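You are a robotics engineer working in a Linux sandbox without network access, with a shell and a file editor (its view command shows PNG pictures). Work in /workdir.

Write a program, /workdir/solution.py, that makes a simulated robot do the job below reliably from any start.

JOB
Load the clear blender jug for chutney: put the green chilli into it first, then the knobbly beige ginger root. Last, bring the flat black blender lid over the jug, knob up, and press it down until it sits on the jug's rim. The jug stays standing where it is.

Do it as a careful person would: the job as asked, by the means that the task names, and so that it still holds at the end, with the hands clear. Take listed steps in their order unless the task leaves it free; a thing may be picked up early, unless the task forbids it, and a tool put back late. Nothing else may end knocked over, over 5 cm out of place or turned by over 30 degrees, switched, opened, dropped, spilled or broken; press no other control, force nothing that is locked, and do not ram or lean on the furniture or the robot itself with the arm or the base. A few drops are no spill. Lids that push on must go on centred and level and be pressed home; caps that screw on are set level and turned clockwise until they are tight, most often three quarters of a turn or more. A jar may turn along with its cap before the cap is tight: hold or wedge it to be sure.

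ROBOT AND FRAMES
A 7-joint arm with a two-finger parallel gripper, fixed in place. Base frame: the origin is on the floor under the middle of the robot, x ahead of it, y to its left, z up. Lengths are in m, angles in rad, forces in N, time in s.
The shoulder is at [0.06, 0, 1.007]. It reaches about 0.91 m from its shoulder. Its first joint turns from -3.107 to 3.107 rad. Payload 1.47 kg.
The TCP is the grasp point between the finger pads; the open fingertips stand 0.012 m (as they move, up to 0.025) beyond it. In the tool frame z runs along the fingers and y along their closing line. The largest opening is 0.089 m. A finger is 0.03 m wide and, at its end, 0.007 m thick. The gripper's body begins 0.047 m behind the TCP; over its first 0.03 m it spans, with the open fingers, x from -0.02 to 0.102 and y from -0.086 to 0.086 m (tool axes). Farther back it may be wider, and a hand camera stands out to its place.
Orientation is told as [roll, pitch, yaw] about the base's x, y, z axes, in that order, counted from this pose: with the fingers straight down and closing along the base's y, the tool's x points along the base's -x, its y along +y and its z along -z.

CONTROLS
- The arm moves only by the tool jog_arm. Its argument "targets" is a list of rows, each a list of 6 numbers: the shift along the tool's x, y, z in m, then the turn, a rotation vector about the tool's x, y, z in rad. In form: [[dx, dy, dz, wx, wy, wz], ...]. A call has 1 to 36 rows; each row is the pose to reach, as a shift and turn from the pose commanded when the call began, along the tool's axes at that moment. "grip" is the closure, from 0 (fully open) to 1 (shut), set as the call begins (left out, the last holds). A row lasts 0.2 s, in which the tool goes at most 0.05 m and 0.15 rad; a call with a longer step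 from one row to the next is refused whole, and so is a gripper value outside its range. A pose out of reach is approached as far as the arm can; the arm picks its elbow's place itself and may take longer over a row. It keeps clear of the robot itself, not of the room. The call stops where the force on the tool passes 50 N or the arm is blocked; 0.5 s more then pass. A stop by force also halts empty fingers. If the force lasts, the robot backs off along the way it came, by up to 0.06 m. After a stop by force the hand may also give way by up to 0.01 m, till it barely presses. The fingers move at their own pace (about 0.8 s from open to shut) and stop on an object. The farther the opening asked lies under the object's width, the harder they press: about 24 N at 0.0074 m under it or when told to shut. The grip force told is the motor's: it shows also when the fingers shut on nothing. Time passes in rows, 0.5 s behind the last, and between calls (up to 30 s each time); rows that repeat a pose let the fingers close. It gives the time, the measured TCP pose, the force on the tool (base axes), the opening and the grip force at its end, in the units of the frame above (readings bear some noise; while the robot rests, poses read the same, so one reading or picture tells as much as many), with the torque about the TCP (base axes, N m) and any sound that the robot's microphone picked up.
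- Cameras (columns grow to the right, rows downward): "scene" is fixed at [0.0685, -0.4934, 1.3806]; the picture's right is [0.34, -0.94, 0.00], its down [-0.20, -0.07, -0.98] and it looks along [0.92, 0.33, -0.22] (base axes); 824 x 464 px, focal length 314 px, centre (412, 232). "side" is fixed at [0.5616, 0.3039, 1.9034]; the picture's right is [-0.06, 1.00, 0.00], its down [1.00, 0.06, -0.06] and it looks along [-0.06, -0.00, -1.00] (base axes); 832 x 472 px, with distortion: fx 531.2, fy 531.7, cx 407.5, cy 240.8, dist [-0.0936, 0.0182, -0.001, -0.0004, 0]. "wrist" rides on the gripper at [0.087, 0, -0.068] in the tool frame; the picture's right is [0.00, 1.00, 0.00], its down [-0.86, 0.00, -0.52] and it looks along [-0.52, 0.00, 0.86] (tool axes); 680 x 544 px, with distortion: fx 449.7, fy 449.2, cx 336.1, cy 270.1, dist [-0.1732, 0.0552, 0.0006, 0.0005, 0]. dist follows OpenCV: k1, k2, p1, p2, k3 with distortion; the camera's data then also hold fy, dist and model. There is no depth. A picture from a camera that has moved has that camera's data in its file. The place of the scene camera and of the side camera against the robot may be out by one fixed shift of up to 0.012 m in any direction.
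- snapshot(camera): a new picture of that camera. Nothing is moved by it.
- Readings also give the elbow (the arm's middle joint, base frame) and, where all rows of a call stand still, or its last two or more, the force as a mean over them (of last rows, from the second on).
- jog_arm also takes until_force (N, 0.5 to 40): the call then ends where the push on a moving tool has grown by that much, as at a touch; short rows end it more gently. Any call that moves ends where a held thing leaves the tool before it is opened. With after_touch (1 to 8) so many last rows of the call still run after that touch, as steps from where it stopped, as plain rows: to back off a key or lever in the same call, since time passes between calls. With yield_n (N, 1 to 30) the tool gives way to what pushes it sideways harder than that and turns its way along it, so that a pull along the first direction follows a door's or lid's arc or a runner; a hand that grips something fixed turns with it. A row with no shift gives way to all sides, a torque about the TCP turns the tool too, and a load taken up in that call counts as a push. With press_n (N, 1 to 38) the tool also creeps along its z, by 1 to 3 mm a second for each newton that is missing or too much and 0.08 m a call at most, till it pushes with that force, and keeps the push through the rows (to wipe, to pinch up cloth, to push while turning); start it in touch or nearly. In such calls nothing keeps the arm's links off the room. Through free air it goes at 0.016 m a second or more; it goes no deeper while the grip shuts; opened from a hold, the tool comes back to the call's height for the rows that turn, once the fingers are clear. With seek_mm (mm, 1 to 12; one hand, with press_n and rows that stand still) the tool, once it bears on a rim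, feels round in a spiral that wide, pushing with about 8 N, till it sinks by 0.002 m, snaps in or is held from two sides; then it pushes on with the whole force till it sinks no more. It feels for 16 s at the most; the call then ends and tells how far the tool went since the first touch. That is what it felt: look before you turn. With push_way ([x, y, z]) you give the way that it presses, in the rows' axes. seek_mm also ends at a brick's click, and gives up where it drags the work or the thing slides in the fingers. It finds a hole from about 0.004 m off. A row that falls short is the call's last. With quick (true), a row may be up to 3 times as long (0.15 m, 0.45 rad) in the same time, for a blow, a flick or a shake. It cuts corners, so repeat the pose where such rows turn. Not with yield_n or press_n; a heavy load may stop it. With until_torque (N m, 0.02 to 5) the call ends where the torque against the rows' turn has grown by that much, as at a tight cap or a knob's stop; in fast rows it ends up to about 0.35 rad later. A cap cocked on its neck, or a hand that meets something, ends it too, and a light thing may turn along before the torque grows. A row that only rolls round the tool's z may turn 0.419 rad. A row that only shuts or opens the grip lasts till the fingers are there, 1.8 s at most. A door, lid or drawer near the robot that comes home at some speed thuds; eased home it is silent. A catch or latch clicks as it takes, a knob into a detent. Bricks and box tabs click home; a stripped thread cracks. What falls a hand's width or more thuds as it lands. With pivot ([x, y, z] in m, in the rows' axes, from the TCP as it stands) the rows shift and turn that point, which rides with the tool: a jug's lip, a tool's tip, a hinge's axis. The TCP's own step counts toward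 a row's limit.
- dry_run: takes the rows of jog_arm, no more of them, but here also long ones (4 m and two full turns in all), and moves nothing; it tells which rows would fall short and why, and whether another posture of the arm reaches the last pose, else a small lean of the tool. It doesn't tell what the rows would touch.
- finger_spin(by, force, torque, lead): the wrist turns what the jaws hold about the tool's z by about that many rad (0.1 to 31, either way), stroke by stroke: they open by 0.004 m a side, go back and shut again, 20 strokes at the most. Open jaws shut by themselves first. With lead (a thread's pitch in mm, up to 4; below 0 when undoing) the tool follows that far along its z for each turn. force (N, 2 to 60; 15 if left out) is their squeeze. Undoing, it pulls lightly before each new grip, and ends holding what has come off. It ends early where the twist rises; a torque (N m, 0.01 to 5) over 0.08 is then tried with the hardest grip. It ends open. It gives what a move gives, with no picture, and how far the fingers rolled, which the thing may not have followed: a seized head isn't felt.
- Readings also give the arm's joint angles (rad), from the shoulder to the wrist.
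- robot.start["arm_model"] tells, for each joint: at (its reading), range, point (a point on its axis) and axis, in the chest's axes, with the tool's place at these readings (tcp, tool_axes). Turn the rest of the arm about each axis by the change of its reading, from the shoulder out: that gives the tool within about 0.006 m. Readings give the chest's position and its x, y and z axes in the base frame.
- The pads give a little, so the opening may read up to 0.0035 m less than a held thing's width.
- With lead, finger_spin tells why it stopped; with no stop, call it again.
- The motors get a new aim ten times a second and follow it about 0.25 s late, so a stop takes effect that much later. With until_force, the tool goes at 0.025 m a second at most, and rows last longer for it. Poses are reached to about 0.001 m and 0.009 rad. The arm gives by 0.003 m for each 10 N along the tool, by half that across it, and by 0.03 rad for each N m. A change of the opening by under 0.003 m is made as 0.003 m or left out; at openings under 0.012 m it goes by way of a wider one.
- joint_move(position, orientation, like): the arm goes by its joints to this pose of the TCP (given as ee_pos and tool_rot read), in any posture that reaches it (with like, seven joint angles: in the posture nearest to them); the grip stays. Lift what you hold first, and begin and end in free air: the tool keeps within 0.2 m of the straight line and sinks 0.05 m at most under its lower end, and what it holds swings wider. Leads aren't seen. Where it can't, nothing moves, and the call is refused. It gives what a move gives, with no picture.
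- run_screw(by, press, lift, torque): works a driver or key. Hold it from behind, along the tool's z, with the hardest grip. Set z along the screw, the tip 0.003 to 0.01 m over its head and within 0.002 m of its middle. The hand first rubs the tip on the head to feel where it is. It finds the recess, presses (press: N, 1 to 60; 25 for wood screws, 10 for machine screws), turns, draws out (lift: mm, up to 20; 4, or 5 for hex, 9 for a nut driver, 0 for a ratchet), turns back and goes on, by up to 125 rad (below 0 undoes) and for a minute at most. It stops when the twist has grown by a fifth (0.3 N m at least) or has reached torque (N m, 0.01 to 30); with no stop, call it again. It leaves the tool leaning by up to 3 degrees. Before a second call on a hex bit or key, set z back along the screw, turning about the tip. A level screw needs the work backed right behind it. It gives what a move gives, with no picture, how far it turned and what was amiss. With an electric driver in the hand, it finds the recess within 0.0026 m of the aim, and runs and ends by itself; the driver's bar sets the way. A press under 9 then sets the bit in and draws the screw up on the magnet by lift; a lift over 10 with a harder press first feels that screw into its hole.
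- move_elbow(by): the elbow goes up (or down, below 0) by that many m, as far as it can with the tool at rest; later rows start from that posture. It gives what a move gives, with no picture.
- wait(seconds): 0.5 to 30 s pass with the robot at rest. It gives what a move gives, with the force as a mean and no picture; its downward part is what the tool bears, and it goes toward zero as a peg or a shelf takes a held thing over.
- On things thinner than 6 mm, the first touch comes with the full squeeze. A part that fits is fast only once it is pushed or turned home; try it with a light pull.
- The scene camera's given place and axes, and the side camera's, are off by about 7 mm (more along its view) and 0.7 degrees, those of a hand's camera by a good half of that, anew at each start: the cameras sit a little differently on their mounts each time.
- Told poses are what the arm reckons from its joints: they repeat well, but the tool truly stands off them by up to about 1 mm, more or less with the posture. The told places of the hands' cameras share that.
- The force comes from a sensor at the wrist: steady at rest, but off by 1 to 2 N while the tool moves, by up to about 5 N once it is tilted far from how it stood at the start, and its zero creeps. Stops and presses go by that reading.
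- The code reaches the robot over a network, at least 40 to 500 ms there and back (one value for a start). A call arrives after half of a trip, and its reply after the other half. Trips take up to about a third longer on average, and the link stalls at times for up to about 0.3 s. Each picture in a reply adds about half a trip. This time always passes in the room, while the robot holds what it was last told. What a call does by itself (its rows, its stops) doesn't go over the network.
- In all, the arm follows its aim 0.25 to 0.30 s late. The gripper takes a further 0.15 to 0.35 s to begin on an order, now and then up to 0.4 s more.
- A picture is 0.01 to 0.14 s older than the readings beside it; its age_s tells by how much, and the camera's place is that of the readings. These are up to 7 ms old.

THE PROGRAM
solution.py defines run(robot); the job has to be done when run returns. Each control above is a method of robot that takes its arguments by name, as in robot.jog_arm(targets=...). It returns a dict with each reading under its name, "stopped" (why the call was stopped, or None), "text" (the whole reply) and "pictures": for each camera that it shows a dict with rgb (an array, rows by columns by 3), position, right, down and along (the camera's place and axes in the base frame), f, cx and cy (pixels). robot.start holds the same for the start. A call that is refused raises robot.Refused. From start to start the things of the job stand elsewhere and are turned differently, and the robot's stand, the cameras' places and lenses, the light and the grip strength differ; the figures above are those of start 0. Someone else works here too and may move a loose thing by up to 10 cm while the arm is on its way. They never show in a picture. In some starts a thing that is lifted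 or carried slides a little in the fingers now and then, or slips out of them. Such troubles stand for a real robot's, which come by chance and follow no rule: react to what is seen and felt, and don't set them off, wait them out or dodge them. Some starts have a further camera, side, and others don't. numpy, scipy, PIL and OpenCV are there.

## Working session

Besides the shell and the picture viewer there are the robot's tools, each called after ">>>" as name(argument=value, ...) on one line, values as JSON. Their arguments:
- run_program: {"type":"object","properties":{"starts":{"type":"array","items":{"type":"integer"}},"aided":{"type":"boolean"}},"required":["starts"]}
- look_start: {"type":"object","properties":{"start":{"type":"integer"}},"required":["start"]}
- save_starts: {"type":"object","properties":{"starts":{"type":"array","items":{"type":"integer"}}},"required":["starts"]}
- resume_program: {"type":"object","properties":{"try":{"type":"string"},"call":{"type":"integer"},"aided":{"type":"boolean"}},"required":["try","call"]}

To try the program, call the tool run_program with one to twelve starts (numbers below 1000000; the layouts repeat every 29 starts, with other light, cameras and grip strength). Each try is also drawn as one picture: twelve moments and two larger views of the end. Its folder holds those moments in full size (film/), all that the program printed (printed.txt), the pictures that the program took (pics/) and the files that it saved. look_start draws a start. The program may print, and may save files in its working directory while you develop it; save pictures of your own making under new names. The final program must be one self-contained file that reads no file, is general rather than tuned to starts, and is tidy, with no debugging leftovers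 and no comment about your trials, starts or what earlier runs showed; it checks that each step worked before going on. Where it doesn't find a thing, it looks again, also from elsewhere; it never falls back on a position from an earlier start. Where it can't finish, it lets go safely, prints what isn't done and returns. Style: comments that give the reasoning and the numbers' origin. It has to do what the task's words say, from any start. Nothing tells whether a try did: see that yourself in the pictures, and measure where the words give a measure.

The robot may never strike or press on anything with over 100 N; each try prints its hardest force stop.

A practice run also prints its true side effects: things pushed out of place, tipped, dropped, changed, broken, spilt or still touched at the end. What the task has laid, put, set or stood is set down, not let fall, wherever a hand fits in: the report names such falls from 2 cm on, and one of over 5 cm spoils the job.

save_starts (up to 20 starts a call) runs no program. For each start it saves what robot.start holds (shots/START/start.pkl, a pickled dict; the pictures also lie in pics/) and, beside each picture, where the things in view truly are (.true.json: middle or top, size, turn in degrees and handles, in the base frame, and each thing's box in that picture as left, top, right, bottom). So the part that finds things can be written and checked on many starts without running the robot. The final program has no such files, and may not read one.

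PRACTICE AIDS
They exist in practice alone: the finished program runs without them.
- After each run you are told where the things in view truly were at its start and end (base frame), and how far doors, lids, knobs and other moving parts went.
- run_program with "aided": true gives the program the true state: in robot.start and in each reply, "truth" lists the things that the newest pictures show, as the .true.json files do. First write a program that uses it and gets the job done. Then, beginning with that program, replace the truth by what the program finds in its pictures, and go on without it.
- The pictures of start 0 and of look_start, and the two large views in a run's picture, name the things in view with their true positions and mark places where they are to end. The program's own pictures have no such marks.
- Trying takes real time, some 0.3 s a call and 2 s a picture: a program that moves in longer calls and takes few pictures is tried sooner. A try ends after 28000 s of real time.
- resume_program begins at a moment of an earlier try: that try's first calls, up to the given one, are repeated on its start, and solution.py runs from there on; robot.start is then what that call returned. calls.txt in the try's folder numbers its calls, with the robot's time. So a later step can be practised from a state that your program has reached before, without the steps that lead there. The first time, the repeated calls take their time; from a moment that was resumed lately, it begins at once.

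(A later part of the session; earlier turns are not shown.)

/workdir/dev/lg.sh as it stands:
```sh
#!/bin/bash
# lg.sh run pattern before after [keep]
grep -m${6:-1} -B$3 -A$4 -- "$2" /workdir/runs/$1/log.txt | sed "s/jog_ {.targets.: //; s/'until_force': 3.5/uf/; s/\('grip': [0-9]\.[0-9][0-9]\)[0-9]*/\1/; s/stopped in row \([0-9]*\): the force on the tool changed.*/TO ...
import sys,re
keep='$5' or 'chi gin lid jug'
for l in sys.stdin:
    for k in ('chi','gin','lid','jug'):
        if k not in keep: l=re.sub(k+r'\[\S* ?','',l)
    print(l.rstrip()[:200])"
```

```bash
cd /workdir && bash dev/lg.sh 027_start16 "no good hold" 16 0 "chi" 1| cut -c1-150;  bash dev/lg.sh 027_start14 "no pose" 4 4 "chi" 1| cut -c1-150
```

```text
100 7} 162.5 [0.7405,0.1706,0.877] [0.003,0.297,2.871] F[-0.3,0.1,0.1] gap 0.0268 q[0.5,0.7,-0.3,1.4,0.1,0.8,0.5]
101 2} 163.6 [0.7405,0.1725,0.8792] [0.002,0.3,2.869] F[-0.2,0.1,0.0] gap 0.0268 q[0.5,0.7,-0.3,1.4,0.1,0.8,0.5]
102 2} 164.7 [0.7403,0.1729,0.8773] [0.002,0.3,2.869] F[-0.2,0.1,0.1] gap 0.0268 q[0.5,0.7,-0.3,1.4,0.1,0.8,0.5]
103 snap   chi[0.718,0.179,0.809]/-16.0/161
104 1,'grip': 0.85} 166.2 [0.7402,0.1727,0.8773] [-0.005,0.306,2.868] F[-0.4,0.1,0.1] gap 0.0127 q[0.5,0.7,-0.3,1.4,0.1,0.8,0.5]
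105 11,uf} 169.3 [0.7538,0.1689,0.8496] [0.002,0.3,2.869] F[-0.5,-0.1,0.3] gap 0.0127 q[0.5,0.8,-0.3,1.3,0.1,0.8,0.5] TOUCH r11
106 1,'grip': 0.31} 171.2 [0.7533,0.1694,0.8499] [0.002,0.3,2.869] F[-0.7,0.2,0.5] gap 0.0612 q[0.5,0.8,-0.3,1.3,0.1,0.8,0.5]
107 1,'grip': 0.69} 172.7 [0.754,0.1688,0.8496] [0.002,0.3,2.869] F[-0.2,0.2,0.2] gap 0.0271 q[0.5,0.8,-0.3,1.3,0.1,0.8,0.5]
108 7,uf} 174.7 [0.7547,0.1679,0.8298] [0.002,0.3,2.869] F[-0.2,0.1,0.3] gap 0.0271 q[0.5,0.8,-0.3,1.3,0.1,0.7,0.5]
109 snap   chi[0.718,0.179,0.809]/-16.0/161
110 1,'grip': 0.82} 176.4 [0.7548,0.1681,0.8302] [0.002,0.3,2.869] F[-0.2,0.1,0.3] gap 0.0163 q[0.5,0.8,-0.3,1.3,0.1,0.7,0.5]
111 1,'grip': 0.85} 177.9 [0.7548,0.1681,0.8301] [0.002,0.3,2.869] F[-0.3,0.0,0.4] gap 0.0149 q[0.5,0.8,-0.3,1.3,0.1,0.7,0.5]
112 1,'grip': 0.89} 179.1 [0.7548,0.1681,0.8302] [0.002,0.3,2.869] F[-0.3,0.1,0.4] gap 0.0144 q[0.5,0.8,-0.3,1.3,0.1,0.7,0.5]
113 11,uf} 182.2 [0.7731,0.216,0.8314] [0.002,0.3,2.871] F[-0.8,-0.4,0.5] gap 0.0139 q[0.5,1.0,-0.3,1.1,0.1,0.9,0.6]
114 1,'grip': 0.69} 183.4 [0.7729,0.2156,0.8313] [0.002,0.3,2.869] F[-0.3,-0.2,0.2] gap 0.0268 q[0.5,1.0,-0.3,1.1,0.1,0.9,0.6]
115 3} 184.8 [0.7589,0.2198,0.879] [0.002,0.3,2.871] F[-0.4,0.1,0.0] gap 0.0268 q[0.5,0.9,-0.3,1.1,0.1,0.9,0.6]
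>>> the fingers had no good hold on the chilli
71 1,'grip': 0.86} 123.3 [0.5811,0.3962,0.8316] [0.0,0.6,-1.773] F[0.2,0.2,0.3] gap 0.0125 q[0.7,0.6,-0.1,1.8,1.0,0.6,-1.6]
72 1,'grip': 0.89} 124.6 [0.581,0.3962,0.8316] [0.0,0.6,-1.773] F[0.1,0.3,0.1] gap 0.012 q[0.7,0.6,-0.1,1.8,1.0,0.6,-1.6]
73 1,'grip': 0.93} 125.8 [0.5811,0.3962,0.8316] [0.0,0.6,-1.773] F[0.0,0.5,0.1] gap 0.0117 q[0.7,0.6,-0.1,1.8,1.0,0.6,-1.6]
74 3} 127.1 [0.574,0.3685,0.8716] [0.0,0.6,-1.773] F[0.4,0.2,0.2] gap 0.0117 q[0.7,0.5,-0.2,1.9,1.0,0.6,-1.6]
>>> no pose for the hand is both clear and within reach
75 wait {'seconds': 1.0} 128.8 [0.574,0.3686,0.8715] [0.0,0.6,-1.773] F[0.3,0.2,0.0] gap 0.0117 q[0.7,0.5,-0.2,1.9,1.0,0.6,-1.6]
76 2} 129.9 [0.5808,0.3969,0.8916] [0.0,0.599,-1.773] F[-0.2,0.1,0.0] gap 0.0117 q[0.7,0.5,-0.2,1.8,0.9,0.7,-1.5]
77 22,uf} 135.1 [0.5815,0.3954,0.8316] [0.0,0.599,-1.777] F[0.2,0.4,0.9] gap 0.0117 q[0.7,0.6,-0.1,1.8,1.0,0.6,-1.6] TOUCH r22
78 1,'grip': 0.60} 136.4 [0.5815,0.3954,0.8315] [0.0,0.599,-1.777] F[0.3,0.0,0.2] gap 0.0348 q[0.7,0.6,-0.1,1.8,1.0,0.6,-1.6]
```

```bash
cd /workdir && ls && ls dev runs | head -150 && wc -l dev/core.py && sed -n 1,400p dev/core.py
```

```text
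dev
mont.py
pics
runs
shots
solution.py
start0
summ.py
v
dev:
base.py
cal.pkl
core.py
core_v1.py
core_v2.py
core_v3.py
e1.py
e2.py
ed.py
ex1.py
ex2.py
ex3.py
ex4.py
ex5.py
hook_food.py
hook_lid.py
lg.sh
load.py
mp.py
ms.sh
p1.py
p2.py
p3.py
p4.py
p5.py
p6.py
p7.py
p8.py
p9.py
rec.py
t1.py
t10.py
t11.py
t12.py
t13.py
t2.py
t3.py
t4.py
t5.py
t6.py
t7.py
t8.py
t9.py
vis.py
wrap.py

runs:
003_start0
004_start5
005_start5
006_start1
006_start13
006_start15
006_start3
007_start29
007_start31
007_start33
007_start34
007_start35
007_start36
007_start37
007_start38
007_start39
007_start40
007_start41
007_start43
009_start2
010_start5
011_start0
011_start1
011_start13
011_start15
011_start2
011_start28
011_start3
011_start7
012_start3
013_start3
014_start3
015_start3
016_start0
016_start13
016_start15
016_start28
016_start3
016_start7
017_start11
017_start17
017_start20
017_start22
017_start27
017_start3
018_start10
018_start12
018_start18
018_start19
018_start23
018_start24
019_start17
019_start19
019_start24
019_start26
019_start3
019_start9
020_start1
020_start2
020_start4
020_start5
021_start1
021_start2
021_start4
021_start5
022_start1
022_start2
022_start4
023_start14
023_start16
023_start6
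023_start8
024_start1
024_start2
024_start4
024_start5
024_start6
024_start8
025_start14
025_start16
025_start21
025_start25
026_start14
026_start16
026_start21
026_start25
027_start14
027_start16
027_start21
x008_start2
1526 dev/core.py
"""Load the blender jug: the chilli goes in, then the ginger, then the lid is pressed on.

Everything is found with the wrist camera, the only one that can be brought close.  A survey
calibrates that camera and maps the worktop; every thing is looked at again right before the
hand acts on it, and every step is checked by finger gap, touch and picture.

A pose is [x, y, z, roll, lean, heading]: heading is the compass direction of the hand's camera
side, lean swings the fingers toward that side, roll swings them along their closing line.
"""
import copy
import itertools

import cv2
import numpy as np
from scipy import ndimage
from scipy.optimize import least_squares
from scipy.spatial import ConvexHull, cKDTree
from scipy.spatial.transform import Rotation

# ---- The things' shapes (m), measured in rectified wrist pictures -------------------------------
# Circles that show as edges: (radius, height over the thing's foot, weight in the match).
JUG_RINGS = ((0.0295, 0.028, 1.0),      # steel hub
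             (0.047, 0.022, 0.7),       # black foot
             (0.059, 0.062, 0.5),       # where the bowl turns into the wall
             (0.0695, 0.205, 1.0),      # rim, outside
             (0.0665, 0.205, 0.5))      # rim, inside
LID_RINGS = ((0.072, 0.0215, 1.0),      # edge
             (0.024, 0.035, 0.7))       # knob
LID_PLUG_RING = ((0.060, 0.039, 1.0),)  # shows when the lid lies upside down
JUG_MATCH = 0.27            # part of the jug matches its rings by 0.3 or more, other things by less
JUG_HEIGHT = 0.205
JUG_WALL = ((0.022, 0.032, 0.062, 0.205), (0.047, 0.051, 0.059, 0.0695))    # heights, radii
# The handle's middle line as (distance from the jug's axis, height), and its tube's radius.
HANDLE = np.array([(0.072, 0.177), (0.098, 0.173), (0.109, 0.158), (0.109, 0.100),
                   (0.100, 0.088), (0.072, 0.072)])
HANDLE_TUBE = 0.0085
LID_RADIUS, LID_HEIGHT = 0.073, 0.039
LID_SHOULDER = 0.0245       # the lid's top beside the knob, over its foot
LID_PLUG = 0.012            # how deep the plug under the lid sinks into the jug
KNOB = 0.050                # the knob's width between the pads
# Per food: its thickness, its area (m^2) and length from above, how steeply it is held over the jug
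# and whether it is tender.  The chilli is as long as the jug is wide, so it would jam if it went in
# level, and it is hollow, so the jaws' full 20 to 30 N may crush it.
FOODS = {"chilli": dict(thick=0.015, area=15.5e-4, length=0.112, slope=0.75, tender=True),
         "ginger": dict(thick=0.026, area=38.5e-4, length=0.097, slope=0.35, tender=False)}
UTENSIL = 0.03              # how high the utensils on the worktop lie
STOVE = 0.17                # how high the stove stands with what is on it

# ---- The hand (tool frame), from the robot's description and pictures of it ---------------------
FULL_GAP = 0.089
CAMERA = np.array([0.087, 0.0, -0.068])
CAMERA_TILT = 0.544         # at this lean the camera looks straight down: atan(0.52 / 0.86)
FINGERS_DOWN = np.diag([-1.0, 1.0, -1.0])
UP = np.array([0.0, 0.0, 1.0])
EYE = 0.40                  # m; with the camera so high, the fingertips stay 0.07 m over the jug
MARGINS = (0.025, 0.01)     # m kept from the jug, and from other tall things, which are mapped too large
ROW = (0.04, 0.125)         # m and rad per row, a fifth under the robot's limits
TOUCH = 3.5                 # N; a moving tool's force reading is off by up to 2 N
SKIM = 0.0015               # m between fingertips and worktop, whose height is known to 1 mm
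ATTEMPTS = 14               # per thing; enough even if every other carry slips
PRESS = 15.0                # N; firm, yet its sideways part stays too small to shove the jug


class Setback(Exception):
    """A step went wrong in a way that looking again and retrying may mend."""


class GiveUp(Exception):
    """The job can't be finished."""


# ==== Geometry ===================================================================================

def wrap(angle):
    return (angle + np.pi) % (2 * np.pi) - np.pi


def compass(angle):
    return np.array([np.cos(angle), np.sin(angle), 0.0])


def axes_of(pose):
    """The tool's axes as columns; takes one pose or an array of them."""
    angles = np.asarray(pose)[..., 3:] + [0, 0, np.pi]
    return Rotation.from_euler("xyz", angles).as_matrix() @ FINGERS_DOWN


def tipped(pose, pivot, normal):
    """The pose turned about the pivot by the least turn that takes the vertical to the normal."""
    axis = np.cross(UP, normal)
    turn = Rotation.from_rotvec(axis * tilt_of(normal) / (np.linalg.norm(axis) + 1e-12)).as_matrix()
    roll, lean, yaw = Rotation.from_matrix(turn @ axes_of(pose) @ FINGERS_DOWN).as_euler("xyz")
    return np.r_[pivot + turn @ (pose[:3] - pivot), roll, lean, pose[5] + wrap(yaw - np.pi - pose[5])]


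def moved(pose, shift):
    return np.r_[pose[:3] + shift, pose[3:]]


def backed(pose, by=0.05):
    """The pose drawn back along the fingers."""
    return moved(pose, -by * axes_of(pose)[:, 2])


def steps(way, shift, turn):
    """Poses along straight legs through the given ones, at most so far apart."""
    out = []
    for a, b in zip(way, way[1:]):
        n = max(np.linalg.norm((b - a)[:3]) / shift, np.abs((b - a)[3:]).sum() / turn, 1)
        out += list(np.linspace(a, b, int(np.ceil(n)) + 1)[1:])
    return np.array(out)


def tip_reach(gap):
    """How far the fingertips stand beyond the TCP: they ride on links of 0.055 m, which gives
    the described 0.012 m when open and 0.025 m at the most."""
    return np.sqrt(0.055 ** 2 - (gap / 2 - 0.009) ** 2) - 0.030


def hand_spheres(gap):
    """Spheres (x, y, z, radius) that fill the hand at this opening."""
    tip, half = tip_reach(gap), gap / 2
    rods = [((0.037, 0, -0.125, 0.006), (0.093, 0, -0.083, 0.006)),        # camera's stalk
            ((0.093, 0, -0.083, 0.021), (0.093, 0, -0.083, 0.021)),        # camera
            ((-0.040, 0, -0.090, 0.022), (-0.040, 0, -0.106, 0.022)),      # box opposite to it
            ((0, 0, -0.150, 0.046), (0, 0, -0.280, 0.046))]                # wrist
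    for side in (-1, 1):
        for x in (-0.0115, 0, 0.0115):                                     # finger
            rods += [((x, side * (half + 0.0035), tip - 0.0035, 0.0035),
                      (x, side * (half + 0.0035), tip - 0.015, 0.0035)),
                     ((x * 0.8, side * (half + 0.006), tip - 0.020, 0.006),
                      (x * 0.7, side * (half + 0.009), tip - 0.046, 0.009))]
        elbow = (0, side * (0.046 + 0.38 * gap), -0.024 - 0.51 * gap, 0.008)
        rods += [((0, side * (half + 0.012), tip - 0.046, 0.008), elbow),  # knuckles
                 (elbow, (0, side * 0.040, -0.085, 0.008))]
        for x, y in itertools.product((-1, 1), (0.013, 0.039)):            # body
            rods.append(((x * 0.012, side * y, -0.059, 0.013), (x * 0.023, side * y * 0.8, -0.140, 0.016)))
    out = []
    for a, b in np.array(rods, float):
        out += list(np.linspace(a, b, int(np.linalg.norm((b - a)[:3]) / a[3]) + 2))
    return np.array(out)


def handle_line(foot, angle, count=40):
    """Points along the middle of the jug's handle, for one direction of it or several."""
    run_ = np.r_[0, np.cumsum(np.linalg.norm(np.diff(HANDLE, axis=0), axis=1))]
    at = np.linspace(0, run_[-1], count)
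    out, height = np.interp(at, run_, HANDLE[:, 0]), np.interp(at, run_, HANDLE[:, 1])
    angle = np.asarray(angle)[..., None]
    return foot + np.stack(np.broadcast_arrays(out * np.cos(angle), out * np.sin(angle), height), -1)


def circles(feet, normals, radius, height, count=120):
    """One circle of points about each foot, square to its normal: (feet, count, 3)."""
    u = np.cross(normals, [0.6, 0.8, 0.0])
    u /= np.linalg.norm(u, axis=-1, keepdims=True)
    v = np.cross(normals, u)
    t = np.linspace(0, 2 * np.pi, count, endpoint=False)[:, None]
    return (feet + height * normals)[:, None] + radius * (np.cos(t) * u[:, None] + np.sin(t) * v[:, None])


def beside_and_over(beside, over):
    """The distance from an upright cylinder, given how far a point is beside it and over it."""
    return np.where((beside > 0) & (over > 0), np.hypot(beside, over), np.maximum(beside, over))


def tilt_of(normal):
    return float(np.arccos(np.clip(normal[2], -1, 1)))


# ==== Pictures ===================================================================================

class View:
    """A wrist picture with its camera, and a mask of the pixels that the hand leaves free."""

    def __init__(self, picture, pose, gap, mount):
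        self.rgb = np.ascontiguousarray(picture["rgb"])
        self.height, self.width = self.rgb.shape[:2]
        self.told_at = np.array(picture["position"], float)
        told = np.column_stack([picture["right"], picture["down"], picture["along"]])
        self.told_axes = Rotation.from_matrix(told).as_matrix()
        self.K = np.array([[picture["f"], 0, picture["cx"]],
                           [0, picture.get("fy", picture["f"]), picture["cy"]], [0, 0, 1]], float)
        self.dist = np.array(picture.get("dist", np.zeros(5)), float)
        self.pose, self.gap = pose, gap
        # In log brightness, an edge on the black things counts as much as one on the floor.
        self.log = np.log(cv2.GaussianBlur(self.rgb.astype(np.float32).mean(2), (0, 0), 0.7) + 8)
        self.remount(mount)

    def remount(self, mount):
        """Correct the told place by the mount's error: a turn and a shift in the camera's axes."""
        self.axes = self.told_axes @ Rotation.from_rotvec(mount[:3]).as_matrix()
        self.at = self.told_at + self.told_axes @ mount[3:6]
        self.free = np.ones((self.height, self.width), bool)
        tip, tool = tip_reach(self.gap), axes_of(self.pose)
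        for side in (-1, 1):
            # A finger and its knuckle as two boxes, 0.003 m larger than they are.
            for thick, end, back in ((0.015, tip + 0.003, -0.03), (0.043, tip - 0.038, -0.045)):
                box = itertools.product((-0.018, 0.018), side * (self.gap / 2 + np.array([-0.003, thick])),
                                        (end, back))
                self.hide(self.pose[:3] + np.array(list(box)) @ tool.T)

    def hide(self, points):
        """Mask out what the hull of these points covers."""
        mask = self.free.astype(np.uint8)
        cv2.fillConvexPoly(mask, cv2.convexHull(self.project(points).astype(np.int32)), 0)
        self.free, self.fields = mask > 0, {}

    def without(self, mask):
        """A copy of the view in which these pixels, and the edges round them, don't count."""
        view = copy.copy(self)
        view.free, view.fields = self.free & ~ndimage.binary_dilation(mask, iterations=3), {}
        return view

    def project(self, points):
        local = (points - self.at) @ self.axes
        depth = np.maximum(local[..., 2], 1e-3)
        x, y = local[..., 0] / depth, local[..., 1] / depth
        k1, k2, p1, p2, k3 = self.dist
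        r2 = np.minimum(x * x + y * y, 1.5)     # the lens model only holds within the picture
        k = 1 + r2 * (k1 + r2 * (k2 + r2 * k3))
        u = self.K[0, 0] * (x * k + 2 * p1 * x * y + p2 * (r2 + 2 * x * x)) + self.K[0, 2]
        v = self.K[1, 1] * (y * k + 2 * p2 * x * y + p1 * (r2 + 2 * y * y)) + self.K[1, 2]
        return np.clip(np.stack([u, v], -1), -5000, 5000).astype(np.float32)

    def rays(self, pixels):
        """The pixels' directions in the camera's axes."""
        flat = cv2.undistortPointsIter(np.array(pixels, float).reshape(-1, 1, 2), self.K, self.dist, None, None,
                                       (cv2.TERM_CRITERIA_COUNT, 20, 0)).reshape(-1, 2)
        return np.c_[flat, np.ones(len(flat))]

    def on_level(self, pixels, z):
        way = self.rays(pixels) @ self.axes.T
        return self.at + way * ((z - self.at[2]) / np.minimum(way[:, 2], -1e-6))[:, None]

    def read(self, mask, pixels):
        """A mask's values at these pixels; False outside the picture."""
        u, v = np.rint(pixels[..., 0]).astype(int), np.rint(pixels[..., 1]).astype(int)
        inside = (u >= 2) & (v >= 2) & (u < self.width - 2) & (v < self.height - 2)
        return inside & mask[np.clip(v, 0, self.height - 1), np.clip(u, 0, self.width - 1)]

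    def sees(self, pixels):
        return self.read(self.free, pixels)

    def plan(self, image, grid, z):
        """The image as a plan of the level z, and where that plan is valid."""
        pixels = self.project(np.dstack([grid, np.full(grid.shape[:2], z)]))
        return cv2.remap(image, pixels, None, cv2.INTER_LINEAR, borderMode=cv2.BORDER_REPLICATE), self.sees(pixels)

    def agreement(self, pixels, tangents, blur=0):
        """How well the picture's edges run along the tangents: 1 along, -1 across, 0 on average
        in noise.  Strength hardly counts, so the jug's faint rim weighs as much as its hub."""
        if blur not in self.fields:
            image = cv2.GaussianBlur(self.log, (0, 0), blur) if blur else self.log
            self.fields[blur] = np.dstack(edge_field(image, 0.012 / (1 + blur), self.free))
        field = cv2.remap(self.fields[blur], pixels, None, cv2.INTER_LINEAR)
        x, y = tangents[..., 0], tangents[..., 1]
        return (field[..., 0] * (y * y - x * x) - 2 * field[..., 1] * x * y) / (x * x + y * y + 1e-12)


def edge_field(image, grain, valid):
    """Cosine and sine of twice the gradient's direction, fading out under the grain's level."""
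    gx, gy = cv2.Sobel(image, cv2.CV_32F, 1, 0) / 8, cv2.Sobel(image, cv2.CV_32F, 0, 1) / 8
    scale = (valid / (gx * gx + gy * gy + grain ** 2)).astype(np.float32)
    return (gx * gx - gy * gy) * scale, 2 * gx * gy * scale


def plan_grid(centre, half, cell):
    line = np.arange(-half, half, cell)
    return np.dstack(np.meshgrid(centre[0] + line, centre[1] + line))


def calibrate(views):
    """The camera mount's error and the worktop's height, from features shared by the views.

    The told mount is off by about 4 mm and 0.4 degrees, and the lid has only 4 mm of play.  The
    right mount makes the rays to a feature meet, and most features lie on one level: the worktop.
    """
    sift = cv2.SIFT_create(3000, contrastThreshold=0.015)
    features = []
    for view in views:
        grey = (16 * np.sqrt(view.rgb.mean(2))).astype(np.uint8)       # lifts the dark speckle
        points, marks = sift.detectAndCompute(grey, view.free.astype(np.uint8))
        features.append((view.rays([p.pt for p in points]), marks) if len(points) > 10 else None)
    pairs = []
    for (i, a), (j, b) in itertools.combinations([f for f in enumerate(features) if f[1]], 2):
        for best, second in cv2.BFMatcher().knnMatch(a[1], b[1], k=2):
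            if best.distance < 0.8 * second.distance:
                pairs.append((i, j, a[0][best.queryIdx], b[0][best.trainIdx]))
    if len(pairs) < 200:
        raise Setback("the pictures share too few features")
    first, second, ray_a, ray_b = map(np.array, zip(*pairs))
    told_at, told_axes = np.array([v.told_at for v in views]), np.array([v.told_axes for v in views])

    def meet(x):
        """Per pair: height and range where the rays pass, by how much they miss each other, and
        how far apart they hit the level x[6]."""
        at, axes = told_at + told_axes @ x[3:6], told_axes @ Rotation.from_rotvec(x[:3]).as_matrix()
        a, b = np.einsum("nij,nj->ni", axes[first], ray_a), np.einsum("nij,nj->ni", axes[second], ray_b)
        base, across = at[second] - at[first], np.cross(a, b)
        size = np.linalg.norm(across, axis=1) + 1e-9
        reach = (np.cross(base, b) * across).sum(1) / size ** 2
        hits = [at[k] + ray * ((x[6] - at[k, 2]) / ray[:, 2])[:, None] for k, ray in ((first, a), (second, b))]
        return at[first, 2] + reach * a[:, 2], reach, (base * across).sum(1) / size, (hits[0] - hits[1])[:, :2]

    x = np.zeros(7)
    heights, reach, miss, _ = meet(x)
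    heights = heights[(abs(miss) < 0.015) & (reach > 0.15) & (reach < 0.9)]    # not floor, not hand
    if len(heights) < 100:
        raise Setback("no worktop shows in the pictures")
    x[6] = heights[np.argmax([(abs(heights - z) < 0.008).sum() for z in heights])]
    for tolerance in (0.015, 0.006, 0.003, 0.002):
        _, reach, miss, apart = meet(x)
        level = np.linalg.norm(apart, axis=1) < tolerance
        other = ~level & (abs(miss) < tolerance) & (reach > 0.15) & (reach < 1.6)

        def errors(y):
            # Each in units of its spread: half a pixel, one pixel, and the mount's described error.
            _, _, missed, split = meet(y)
            return np.r_[split[level].ravel() / 0.0007, missed[other] / (0.002 * reach[other]),
                         y[:3] / 0.005, y[3:6] / 0.003]

        x = least_squares(errors, x, loss="soft_l1", x_scale=0.005).x
    if level.sum() < 60:
        raise Setback("the camera's calibration doesn't settle")
    return x[:6], x[6]


def map_worktop(views, top, centre, home, low_things):
    """The worktop's front edge, as lines for inset(), and the points round the centre, from 0.05 m
    to the stove's height, where something may stand.

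    Space is free where a camera looked through it onto the worktop's speckle as a second view
    shows it too, onto one of the low things, or onto the floor between the worktop and home.
    """
    half, cell = 0.66, 0.0015
    grid, speckle, valids = plan_grid(centre, half, cell), [], []
    for view in views:
        plan, valid = view.plan(view.log, grid, top)
        fine = cv2.GaussianBlur(plan, (0, 0), 0.7) - cv2.GaussianBlur(plan, (0, 0), 3)
        speckle.append(fine / np.sqrt(cv2.GaussianBlur(fine * fine, (0, 0), 4) + 0.004 ** 2) * valid)
        valids.append(valid[2::4, 2::4])
    grid, cell = grid[2::4, 2::4], 4 * cell
    bare = np.zeros((len(views),) + grid.shape[:2], bool)
    for (i, a), (j, b) in itertools.combinations(enumerate(speckle), 2):
        if np.linalg.norm(views[i].at - views[j].at) < 0.06:
            continue                            # from one place, everything looks alike
        # Bare worktop correlates by about 0.8, anything else by under 0.4.
        alike = cv2.GaussianBlur(cv2.resize(a * b, grid.shape[1::-1], interpolation=cv2.INTER_AREA), (0, 0), 1.7)
        bare[[i, j]] |= ndimage.binary_opening(alike > 0.5, iterations=2)
    # Chance likenesses make patches of a few cm^2; those of over 50 cm^2 are worktop.
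    patches, _ = ndimage.label(bare.any(0))
    worktop = (patches > 0) & (np.bincount(patches.ravel())[patches] * cell ** 2 > 50e-4)
    if not worktop.any():
        raise Setback("no bare worktop shows in the pictures")
    sides = ConvexHull(grid[worktop]).equations
    edge = sides[sides @ np.r_[home[:2], 1] > 0]
    floor = inset(edge, grid) < 0.02
    known = floor | np.any([np.linalg.norm(grid - p[:2], axis=-1) < 0.085 for p in low_things], 0)
    # Closing the masks by 0.03 m fills the strips that thin utensils leave in them.
    disc = cv2.getStructuringElement(cv2.MORPH_ELLIPSE, (11, 11))
    clear = [cv2.morphologyEx((b | known).astype(np.uint8), cv2.MORPH_CLOSE, disc) * v for b, v in zip(bare, valids)]
    near, points = grid[~floor], []
    for height in np.arange(0.05, STOVE + 0.001, 0.01):
        free = np.zeros(len(near), bool)
        for view, mask in zip(views, clear):
            behind = view.at[:2] + (near - view.at[:2]) / (1 - height / (view.at[2] - top))
            free |= ndimage.map_coordinates(mask, ((behind - grid[0, 0]) / cell).T[::-1], order=0) > 0
        points.append(np.c_[near[~free], np.full((~free).sum(), top + height)])
    return edge, np.vstack(points)


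def inset(edge, points):
    """How far points lie behind the worktop's front edge."""
    return -(points[..., :2] @ edge[:, :2].T + edge[:, 2]).max(-1)


def ring_match(views, rings, feet, normals=UP, blur=0):
    """For each foot: the summed edge agreement along the rings, and how many views' worth of them
    was visible."""
    feet = np.atleast_2d(feet)
    normals = np.broadcast_to(normals, feet.shape)
    total, seen, whole = np.zeros(len(feet)), np.zeros(len(feet)), sum(ring[2] for ring in rings)
    for (radius, height, weight), view in itertools.product(rings, views):
        pixels = view.project(circles(feet, normals, radius, height))
        tangents = np.roll(pixels, -1, 1) - np.roll(pixels, 1, 1)
        total += weight / whole * view.agreement(pixels, tangents, blur).mean(1)
        seen += weight / whole * view.sees(pixels).mean(1)
    return total, seen


def ring_refine(views, rings, foot, normal=UP):
    """The best foot within 4 mm on the same level, its match (0.6 to 0.8 for the thing itself,
    under 0.35 for anything else) and the share of the rings seen."""
    feet = foot + np.mgrid[-10:11, -10:11, 0:1].reshape(3, -1).T * 0.0004
    total, seen = ring_match(views, rings, feet, normal)
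    weight, best = np.maximum(total - 0.75 * total.max(), 0) + 1e-12, total.argmax()
    # The added 0.1 keeps a scrap of a ring from passing for the whole thing.
    return weight @ feet / weight.sum(), total[best] / (seen[best] + 0.1), seen[best]
```

```bash
cd /workdir && sed -n 400,760p dev/core.py
```

```text
def ring_search(views, rings, centre, half):
    """The foot of the upright thing with these rings on the centre's level, or None."""
    cell = 0.0015                               # about a pixel from the survey's height
    grid = plan_grid(centre, half + 0.075, cell)
    total, seen = np.zeros((2,) + grid.shape[:2], np.float32)
    for radius, height, weight in rings:
        size = int(radius / cell) + 2
        y, x = np.mgrid[-size:size + 1, -size:size + 1].astype(np.float32)
        square = x * x + y * y + 1e-6
        ring = np.exp(-0.5 * ((np.sqrt(square) - radius / cell) / 0.6) ** 2)
        ring *= weight / sum(r[2] for r in rings) / ring.sum()
        sums = np.zeros((3,) + grid.shape[:2], np.float32)
        for view in views:
            plan, valid = view.plan(view.log, grid, centre[2] + height)
            sums += np.array([*edge_field(plan, 0.015, valid), valid], np.float32)
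        parts = [cv2.filter2D(part, -1, ring * kernel, borderType=cv2.BORDER_CONSTANT)
                 for part, kernel in zip(sums, ((x * x - y * y) / square, 2 * x * y / square, 1))]
        total, seen = total + parts[0] + parts[1], seen + parts[2]
    score, found = total / (seen + 0.5), []
    for _ in range(3):
        row, column = np.unravel_index(score.argmax(), score.shape)
        foot, match, share = ring_refine(views, rings, np.r_[grid[row, column], centre[2]])
        if match > 0.42 and share > 0.35:
            found.append((match * share / (share + 0.5), foot))
        cv2.circle(score, (int(column), int(row)), 12, -1, -1)
    return max(found, key=lambda f: f[0])[1] if found else None


def handle_direction(views, foot):
    """The compass direction in which both flanks of the handle's tube show best."""
    angles = np.radians(np.arange(0, 360, 2.0))
    line = handle_line(foot, angles)
    along = np.gradient(line, axis=1)
    total, seen = 0, 0
    for view, side in itertools.product(views, (-1, 1)):
        across = np.cross(along, line - view.at)
        flank = line + side * HANDLE_TUBE * across / np.linalg.norm(across, axis=-1, keepdims=True)
        pixels = view.project(flank)
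        total = total + view.agreement(pixels, view.project(flank + along) - pixels).mean(1)
        seen = seen + view.sees(pixels).mean(1)
    return angles[np.argmax(total / (seen + 1))]


def find_lid(views, centre, half):
    """The foot of a lid that lies on the centre's level, or partly on a utensil, or None."""
    for rise in (0, 0.005, 0.01, 0.015):
        foot = ring_search(views, LID_RINGS, centre + rise * UP, half)
        if foot is not None:
            return foot
    return None


def fit_lid(views, foot, normal, shift, tilt):
    """The lid's foot, normal and match near a guess that may be off by so much shift and tilt.

    A random search that narrows in on the best matches, first in blurred pictures, where an edge
    draws from farther off.
    """
    random = np.random.default_rng(0)
    u = np.cross(normal, [0.6, 0.8, 0.0])
    u /= np.linalg.norm(u)
    sideways = np.array([u, np.cross(normal, u)])
    # The lid is varied about the middle of its edge, so that shift and tilt hardly mix.
    edge = LID_RINGS[0][1]

    def lids(x):
        normals = normal + x[:, 3:] @ sideways
        normals /= np.linalg.norm(normals, axis=1, keepdims=True)
        return foot + edge * (normal - normals) + x[:, :3], normals

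    spread = np.array([shift] * 3 + [tilt] * 2) / 2
    mean, cover = np.zeros(5), np.diag(spread ** 2)
    for blur in (4, 4, 4, 2, 2, 2, 0, 0, 0, 0, 0):
        x = random.multivariate_normal(mean, cover, 1500)
        total, seen = ring_match(views, LID_RINGS, *lids(x), blur)
        best = x[np.argsort(-total / (seen + 0.1))[:40]]
        mean, cover = best.mean(0), 2.5 * np.cov(best.T) + np.diag((spread / 200) ** 2)
    feet, normals = lids(mean[None])
    total, seen = ring_match(views, LID_RINGS, feet, normals)
    return feet[0], normals[0], total[0] / (seen[0] + 0.1)


def worktop_colour(views):
    """The colour of the dark grey that fills most of the pictures; it shows the colour cast."""
    pixels = np.vstack([v.rgb[::4, ::4][v.free[::4, ::4]] for v in views]).astype(np.float32)
    dark = pixels[pixels.mean(1) < np.percentile(pixels.mean(1), 60)]
    return np.median(dark, axis=0) + 1


def food_mask(view, name, grey):
    """Pixels of the food's colour.  Without the cast, red : green : blue is about 0.5 : 1 : 0.37
    on the chilli and 1.2 : 1 : 0.64 on the ginger; the bounds lie halfway to grey and to wood."""
    red, green, blue = cv2.split(cv2.GaussianBlur(view.rgb, (0, 0), 0.8) / (grey / grey.mean()) + 2)
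    if name == "chilli":
        return (green > 1.18 * red) & (green > 1.3 * blue) & (green > 22)
    return (red > 1.38 * blue) & (green > 1.22 * blue) & (red > 1.04 * green) & (red < 1.42 * green) & (red > 60)


def food_blobs(view, name, grey):
    """The outlines, in pixels, of the patches that have the food's colour."""
    mask = (food_mask(view, name, grey) & view.free).astype(np.uint8)
    mask = cv2.morphologyEx(mask, cv2.MORPH_CLOSE, np.ones((3, 3), np.uint8))
    blobs = []
    for outline in cv2.findContours(mask, cv2.RETR_EXTERNAL, cv2.CHAIN_APPROX_NONE)[0]:
        if cv2.contourArea(outline) < 150:
            continue
        inside = cv2.drawContours(np.zeros_like(mask), [outline], 0, 1, -1) > 0
        # The ginger is twice as bright as the worktop or more; oil has its hue but is dark.
        if name == "chilli" or np.median(view.rgb[inside, 0]) > 1.9 * grey[0]:
            blobs.append(outline[:, 0].astype(float))
    return blobs


class Food:
    """A food's outline on the level of its middle, from its outline in a view."""

    def __init__(self, name, view, pixels, z):
        self.name, self.view, self.pixels = name, view, pixels
        self.outline = view.on_level(pixels, z)
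        moments = cv2.moments((self.outline[:, :2] * 1000).astype(np.float32))
        self.area = max(moments["m00"], 1e-6) / 1e6
        self.middle = np.array([moments["m10"] / self.area / 1e9, moments["m01"] / self.area / 1e9, z])
        self.angle = 0.5 * np.arctan2(2 * moments["mu11"], moments["mu20"] - moments["mu02"])
        self.length = np.ptp(self.outline @ compass(self.angle))
        self.whole = all(view.sees(pixels + step).all() for step in itertools.product((-3, 3), repeat=2))

    def likeness(self):
        """1 at the food's own size, 0.6 at a quarter more or less area or a sixth in length."""
        own = FOODS[self.name]
        off = np.log(self.area / own["area"]) / 0.25, np.log(self.length / own["length"] + 1e-6) / 0.17
        return np.exp(-0.5 * np.square(off).sum())

    def core(self):
        """Points at least 2 mm inside the outline: they show the food's colour from any side."""
        polygon = (self.outline[:, :2] * 1000).astype(np.float32)
        grid = plan_grid(self.middle, 0.07, 0.003).reshape(-1, 2)
        grid = grid[[cv2.pointPolygonTest(polygon, tuple(1000 * p), True) > 2 for p in grid]]
        return np.c_[grid, np.full(len(grid), self.middle[2])]


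def find_food(views, name, grey, top, near=None, least=0.1):
    """The food on the worktop that most views agree on, as the view from most nearly above shows
    it, or None.  Things of its colour at other heights don't line up between the views."""
    z = top + FOODS[name]["thick"] / 2
    found = [Food(name, view, pixels, z) for view in views for pixels in food_blobs(view, name, grey)]
    found = [f for f in found if f.likeness() > least / 5 and (near is None or np.linalg.norm(f.middle - near) < 0.2)]
    groups = [[g for g in found if np.linalg.norm(g.middle - f.middle) < 0.025] for f in found]
    group = max(groups, key=lambda foods: sum(f.likeness() for f in foods), default=[])
    if sum(f.likeness() for f in group) < least:
        return None
    return max(group, key=lambda f: f.whole + 0.5 * f.likeness() - 3 * np.linalg.norm((f.view.at - f.middle)[:2]))


def coverage(view, name, grey, points):
    """The share of the visible points that show the food's colour."""
    pixels = view.project(points)
    pixels = pixels[view.sees(pixels)]
    return view.read(food_mask(view, name, grey), pixels).mean() if len(pixels) >= 5 else 0.0


def low_clutter(food, grey, top):
    """Points of the utensils near the food: whatever is strongly coloured, or thin and bright."""
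    view, grid, level = food.view, plan_grid(food.middle, 0.1, 0.002), top + UTENSIL / 2
    plan, valid = view.plan(view.rgb, grid, level)
    plan = plan / (grey / grey.mean()) + 4
    light = cv2.GaussianBlur(plan.mean(2), (0, 0), 0.8)
    coloured = plan.max(2) > 1.6 * plan.min(2)
    glinting = light > 1.9 * ndimage.grey_opening(light, size=9)
    own = view.plan(food_mask(view, food.name, grey).astype(np.float32), grid, level)[0] > 0.2
    patches, _ = ndimage.label((coloured | glinting) & valid & ~ndimage.binary_dilation(own, iterations=2))
    # A patch of under 1 cm^2 is a glint on the worktop or the chilli's pale stalk.
    places = grid[(patches > 0) & (np.bincount(patches.ravel())[patches] > 25)]
    return np.vstack([np.c_[places, np.full(len(places), top + z)] for z in np.arange(UTENSIL, 0, -0.004)])


def grips_on(food, widely):
    """Ways to pinch the food, best first: (cost, middle, direction across the pads, width).

    A good pinch touches at two points that face each other, well inside the 0.03 m wide pads,
    on a line through the food's middle of mass.  Sought widely, its ends count too.
    """
    # A slim food is swung square to the pads, so only a stout one may be taken well askew.
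    grips, stout = [], food.area / food.length > 0.025
    turns, slides = 1.5 if widely and stout else 0.5, 0.06 if widely else 0.036
    for turn, slide in itertools.product(np.arange(-turns, turns + 0.05, 0.1), np.arange(-slides, slides + 0.002, 0.004)):
        along, across = compass(food.angle + turn), compass(food.angle + turn + np.pi / 2)
        x, y = (food.outline - food.middle) @ along - slide, (food.outline - food.middle) @ across
        under, waist = abs(x) < 0.016, y[abs(x) < 0.003]
        if len(waist) < 4:
            continue
        x, y = x[under], y[under]
        left, right = x[y > y.max() - 0.0012], x[y < y.min() + 0.0012]
        width = np.ptp(y)
        skew = max(left.min() - right.max(), right.min() - left.max(), 0) / width
        outermost = max(abs(left).min(), abs(right).min())
        if np.ptp(waist) > 0.007 and width < FULL_GAP - 0.012 and skew < 0.5:
            askew = abs(turn) * (0.5 if stout and width > 0.04 else 4)
            thin = max(0.014 - np.ptp(waist), 0) / 0.002
            cost = abs(slide) / 0.02 + 4 * skew + max(outermost - 0.007, 0) / 0.008 + askew + thin
            grips.append((cost, food.middle + slide * along + across * (y.max() + y.min()) / 2, food.angle + turn, width))
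    # Of grips within 7 mm and 0.2 rad of each other, the best stands for all.
    distinct = []
    for grip in sorted(grips, key=lambda grip: grip[0]):
        if all(np.linalg.norm(grip[1] - g[1]) > 0.007 or abs(grip[2] - g[2]) > 0.21 for g in distinct):
            distinct.append(grip)
    return distinct[:70 if widely else 16]


def lowered(poses, gap, width, ground):
    """Poses with the TCP at a grip's middle, shifted so that the fingertips skim the ground with the
    pads on both sides of that middle; and how far each lets the fingertips reach past it."""
    tools, lean, height = axes_of(poses), abs(poses[:, 4]) + 1e-6, poses[:, 2] - ground - SKIM
    # A leaning pad stands on a corner.  The food goes in the middle of the pad's level cut at its
    # height, which runs from one long edge to the tip's edge or to the other long edge.
    behind = height * np.tan(lean)
    cut = (np.minimum(height / np.tan(lean), 0.03 / np.cos(lean) - behind) - behind) / 2
    side = np.where(poses[:, 4] > 0, -1.0, 1.0)
    in_pad = np.c_[side * (0.015 - cut * np.cos(lean) - height * np.sin(lean)), 0 * cut,
                   tip_reach(width) + cut * np.sin(lean) - height * np.cos(lean)]
    places = poses[:, :3] - np.einsum("nij,nj->ni", tools, in_pad)
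    corners = np.array([(x, y * (g / 2 + 0.007), tip_reach(g)) for g in (gap, width)
                        for x in (-0.015, 0.015) for y in (-1, 1)])
    rise = ground + SKIM - places[:, 2] - (tools[:, 2] @ corners.T).min(1)
    places -= tools[:, :, 2] * (rise / -tools[:, 2, 2])[:, None]
    return np.c_[places, poses[:, 3:]], height - rise


# ==== The arm ====================================================================================

class Arm:
    """Moves the hand through poses and keeps its last readings."""

    def __init__(self, robot):
        self.robot = robot
        model = robot.start["arm_model"]
        joints, tcp, along = np.array(model["point"]), np.array(model["tcp"]), np.array(model["axis"][6])
        chest = np.array(robot.start["chest axes"]).T
        self.shoulder = robot.start["chest position"] + chest @ joints[1]
        self.span = np.linalg.norm(joints[3] - joints[1]) + np.linalg.norm(joints[5] - joints[3])
        self.wrist_back = (tcp - joints[5]) @ along
        self.wrist_aside = np.linalg.norm(tcp - joints[5] - self.wrist_back * along)
        self.note(robot.start)
        self.asked = self.gap           # the opening last asked for

    def note(self, reply):
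        roll, lean, yaw = reply["tool_rot"]
        self.pose = np.r_[reply["ee_pos"], roll, lean, self.heading_at(reply["ee_pos"], yaw - np.pi)]
        self.gap, self.reply = reply["finger_gap"], reply
        return reply

    def bearing(self, point):
        return np.arctan2(point[1] - self.shoulder[1], point[0] - self.shoulder[0])

    def distance(self, points):
        return np.linalg.norm(np.asarray(points)[..., :2] - self.shoulder[:2], axis=-1)

    def heading_at(self, point, heading):
        """The last joint is in the middle of its range when the camera faces away from the robot,
        so headings are counted within half a turn of that."""
        return self.bearing(point) + wrap(heading - self.bearing(point))

    def around(self, bearing, distance, z, lean, turn=0.0):
        x, y, _ = self.shoulder + distance * compass(bearing)
        return np.array([x, y, z, 0, lean, bearing + turn])

    def wrists(self, poses):
        """Where the wrist joint is when it lies as near to the shoulder as it can."""
        along = axes_of(poses)[..., 2]
        back = poses[..., :3] - self.wrist_back * along
        inward = self.shoulder - back
        inward = inward - along * (inward * along).sum(-1, keepdims=True)
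        return back + self.wrist_aside * inward / np.linalg.norm(inward, axis=-1, keepdims=True)

    def spare_reach(self, poses):
        """How far the arm is from being stretched, or folded to under 0.28 m."""
        length = np.linalg.norm(self.wrists(poses) - self.shoulder, axis=-1)
        return np.minimum(self.span - length, length - 0.28)

    def rows(self, poses):
        tool = axes_of(self.pose)
        turns = Rotation.from_matrix(tool.T @ axes_of(poses)).as_rotvec()
        return np.c_[(poses[:, :3] - self.pose[:3]) @ tool, turns].tolist()

    def can_follow(self, way):
        reply = self.robot.dry_run(targets=self.rows(steps([self.pose, *way], 0.1, 0.3)[:36]))
        return "row" not in str(reply.get("would fall short", "")).split("(")[0]

    def follow(self, way):
        """Go through these poses in free air."""
        # Rows count from the commanded pose, which a press leaves too deep; a second go mends that.
        for leg in (way, way[-1:]):
            poses = steps([self.pose, *leg], *ROW)
            poses = np.vstack([poses, poses[-1]])   # a row to settle in, so that pictures are sharp
            for start in range(0, len(poses), 36):
                self.note(self.robot.jog_arm(targets=self.rows(poses[start:start + 36])))
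                if self.reply["stopped"]:
                    raise Setback("a move was stopped: " + self.reply["stopped"])
            if not self.misses(way[-1], 0.008):
                return
        raise Setback("the arm fell short of a pose")

    def misses(self, pose, limit):
        turn = Rotation.from_matrix(axes_of(self.pose).T @ axes_of(pose)).magnitude()
        return np.linalg.norm(self.pose[:3] - pose[:3]) > limit or turn > 10 * limit

    def settle(self, pose):
        """Take out what a long move leaves over: its rows count from a pose known to 0.009 rad."""
        for _ in range(2):
            if self.misses(pose, 0.0012):
                self.follow([pose])

    def feel(self, pose, step=0.003):
        """Creep to the pose; True if something was touched on the way.  The arm stops 0.25 s late,
        so at 3 mm a row it presses 4 mm, or about 12 N, past a touch."""
        poses = steps([self.pose, pose], step, 0.03)
        for start in range(0, len(poses), 36):
            if self.note(self.robot.jog_arm(targets=self.rows(poses[start:start + 36]), until_force=TOUCH))["stopped"]:
                return True
        return False

    def press_down(self, force):
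        way = (axes_of(self.pose).T @ -UP).tolist()
        return self.note(self.robot.jog_arm(targets=[[0.0] * 6] * 8, press_n=force, push_way=way))

    def set_gap(self, gap):
        self.asked = float(np.clip(gap, 0, FULL_GAP))
        self.note(self.robot.jog_arm(targets=[[0.0] * 6], grip=1 - self.asked / FULL_GAP))

    def pinch(self, gap):
        """Close from this opening on until the pads press with 8 N.  The jaws' smallest step, 3 mm,
        adds 12 N at the most, so the squeeze stays under 20 N."""
        while gap > 0.002:
            self.set_gap(gap)
            if self.reply["grip_force"] > 8:
                return
            gap -= 0.0031

    def rest(self):
        """Give fingers that have lost their load, and the load itself, a second to come to rest."""
        self.note(self.robot.wait(seconds=1.0))

    def holds(self):
        """Fingers that have lost their load go slack or shut, and no load is thinner than 6 mm."""
        return self.gap > 0.006 and self.reply["grip_force"] > 2

    def swing_to(self, pose):
        """Go to a pose by the joints, into the posture with the elbow up and the wrist unwound."""
        like = [float(self.bearing(pose)), -0.2, 0.0, 1.8, 0.0, 1.0, float(self.bearing(pose) - pose[5])]
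        orientation = [float(pose[3]), float(pose[4]), float(wrap(pose[5] + np.pi))]
        try:
            self.note(self.robot.joint_move(position=pose[:3].tolist(), orientation=orientation, like=like))
        except self.robot.Refused:
            self.follow([pose])


# ==== The job ====================================================================================

class Job:
    def __init__(self, robot):
```

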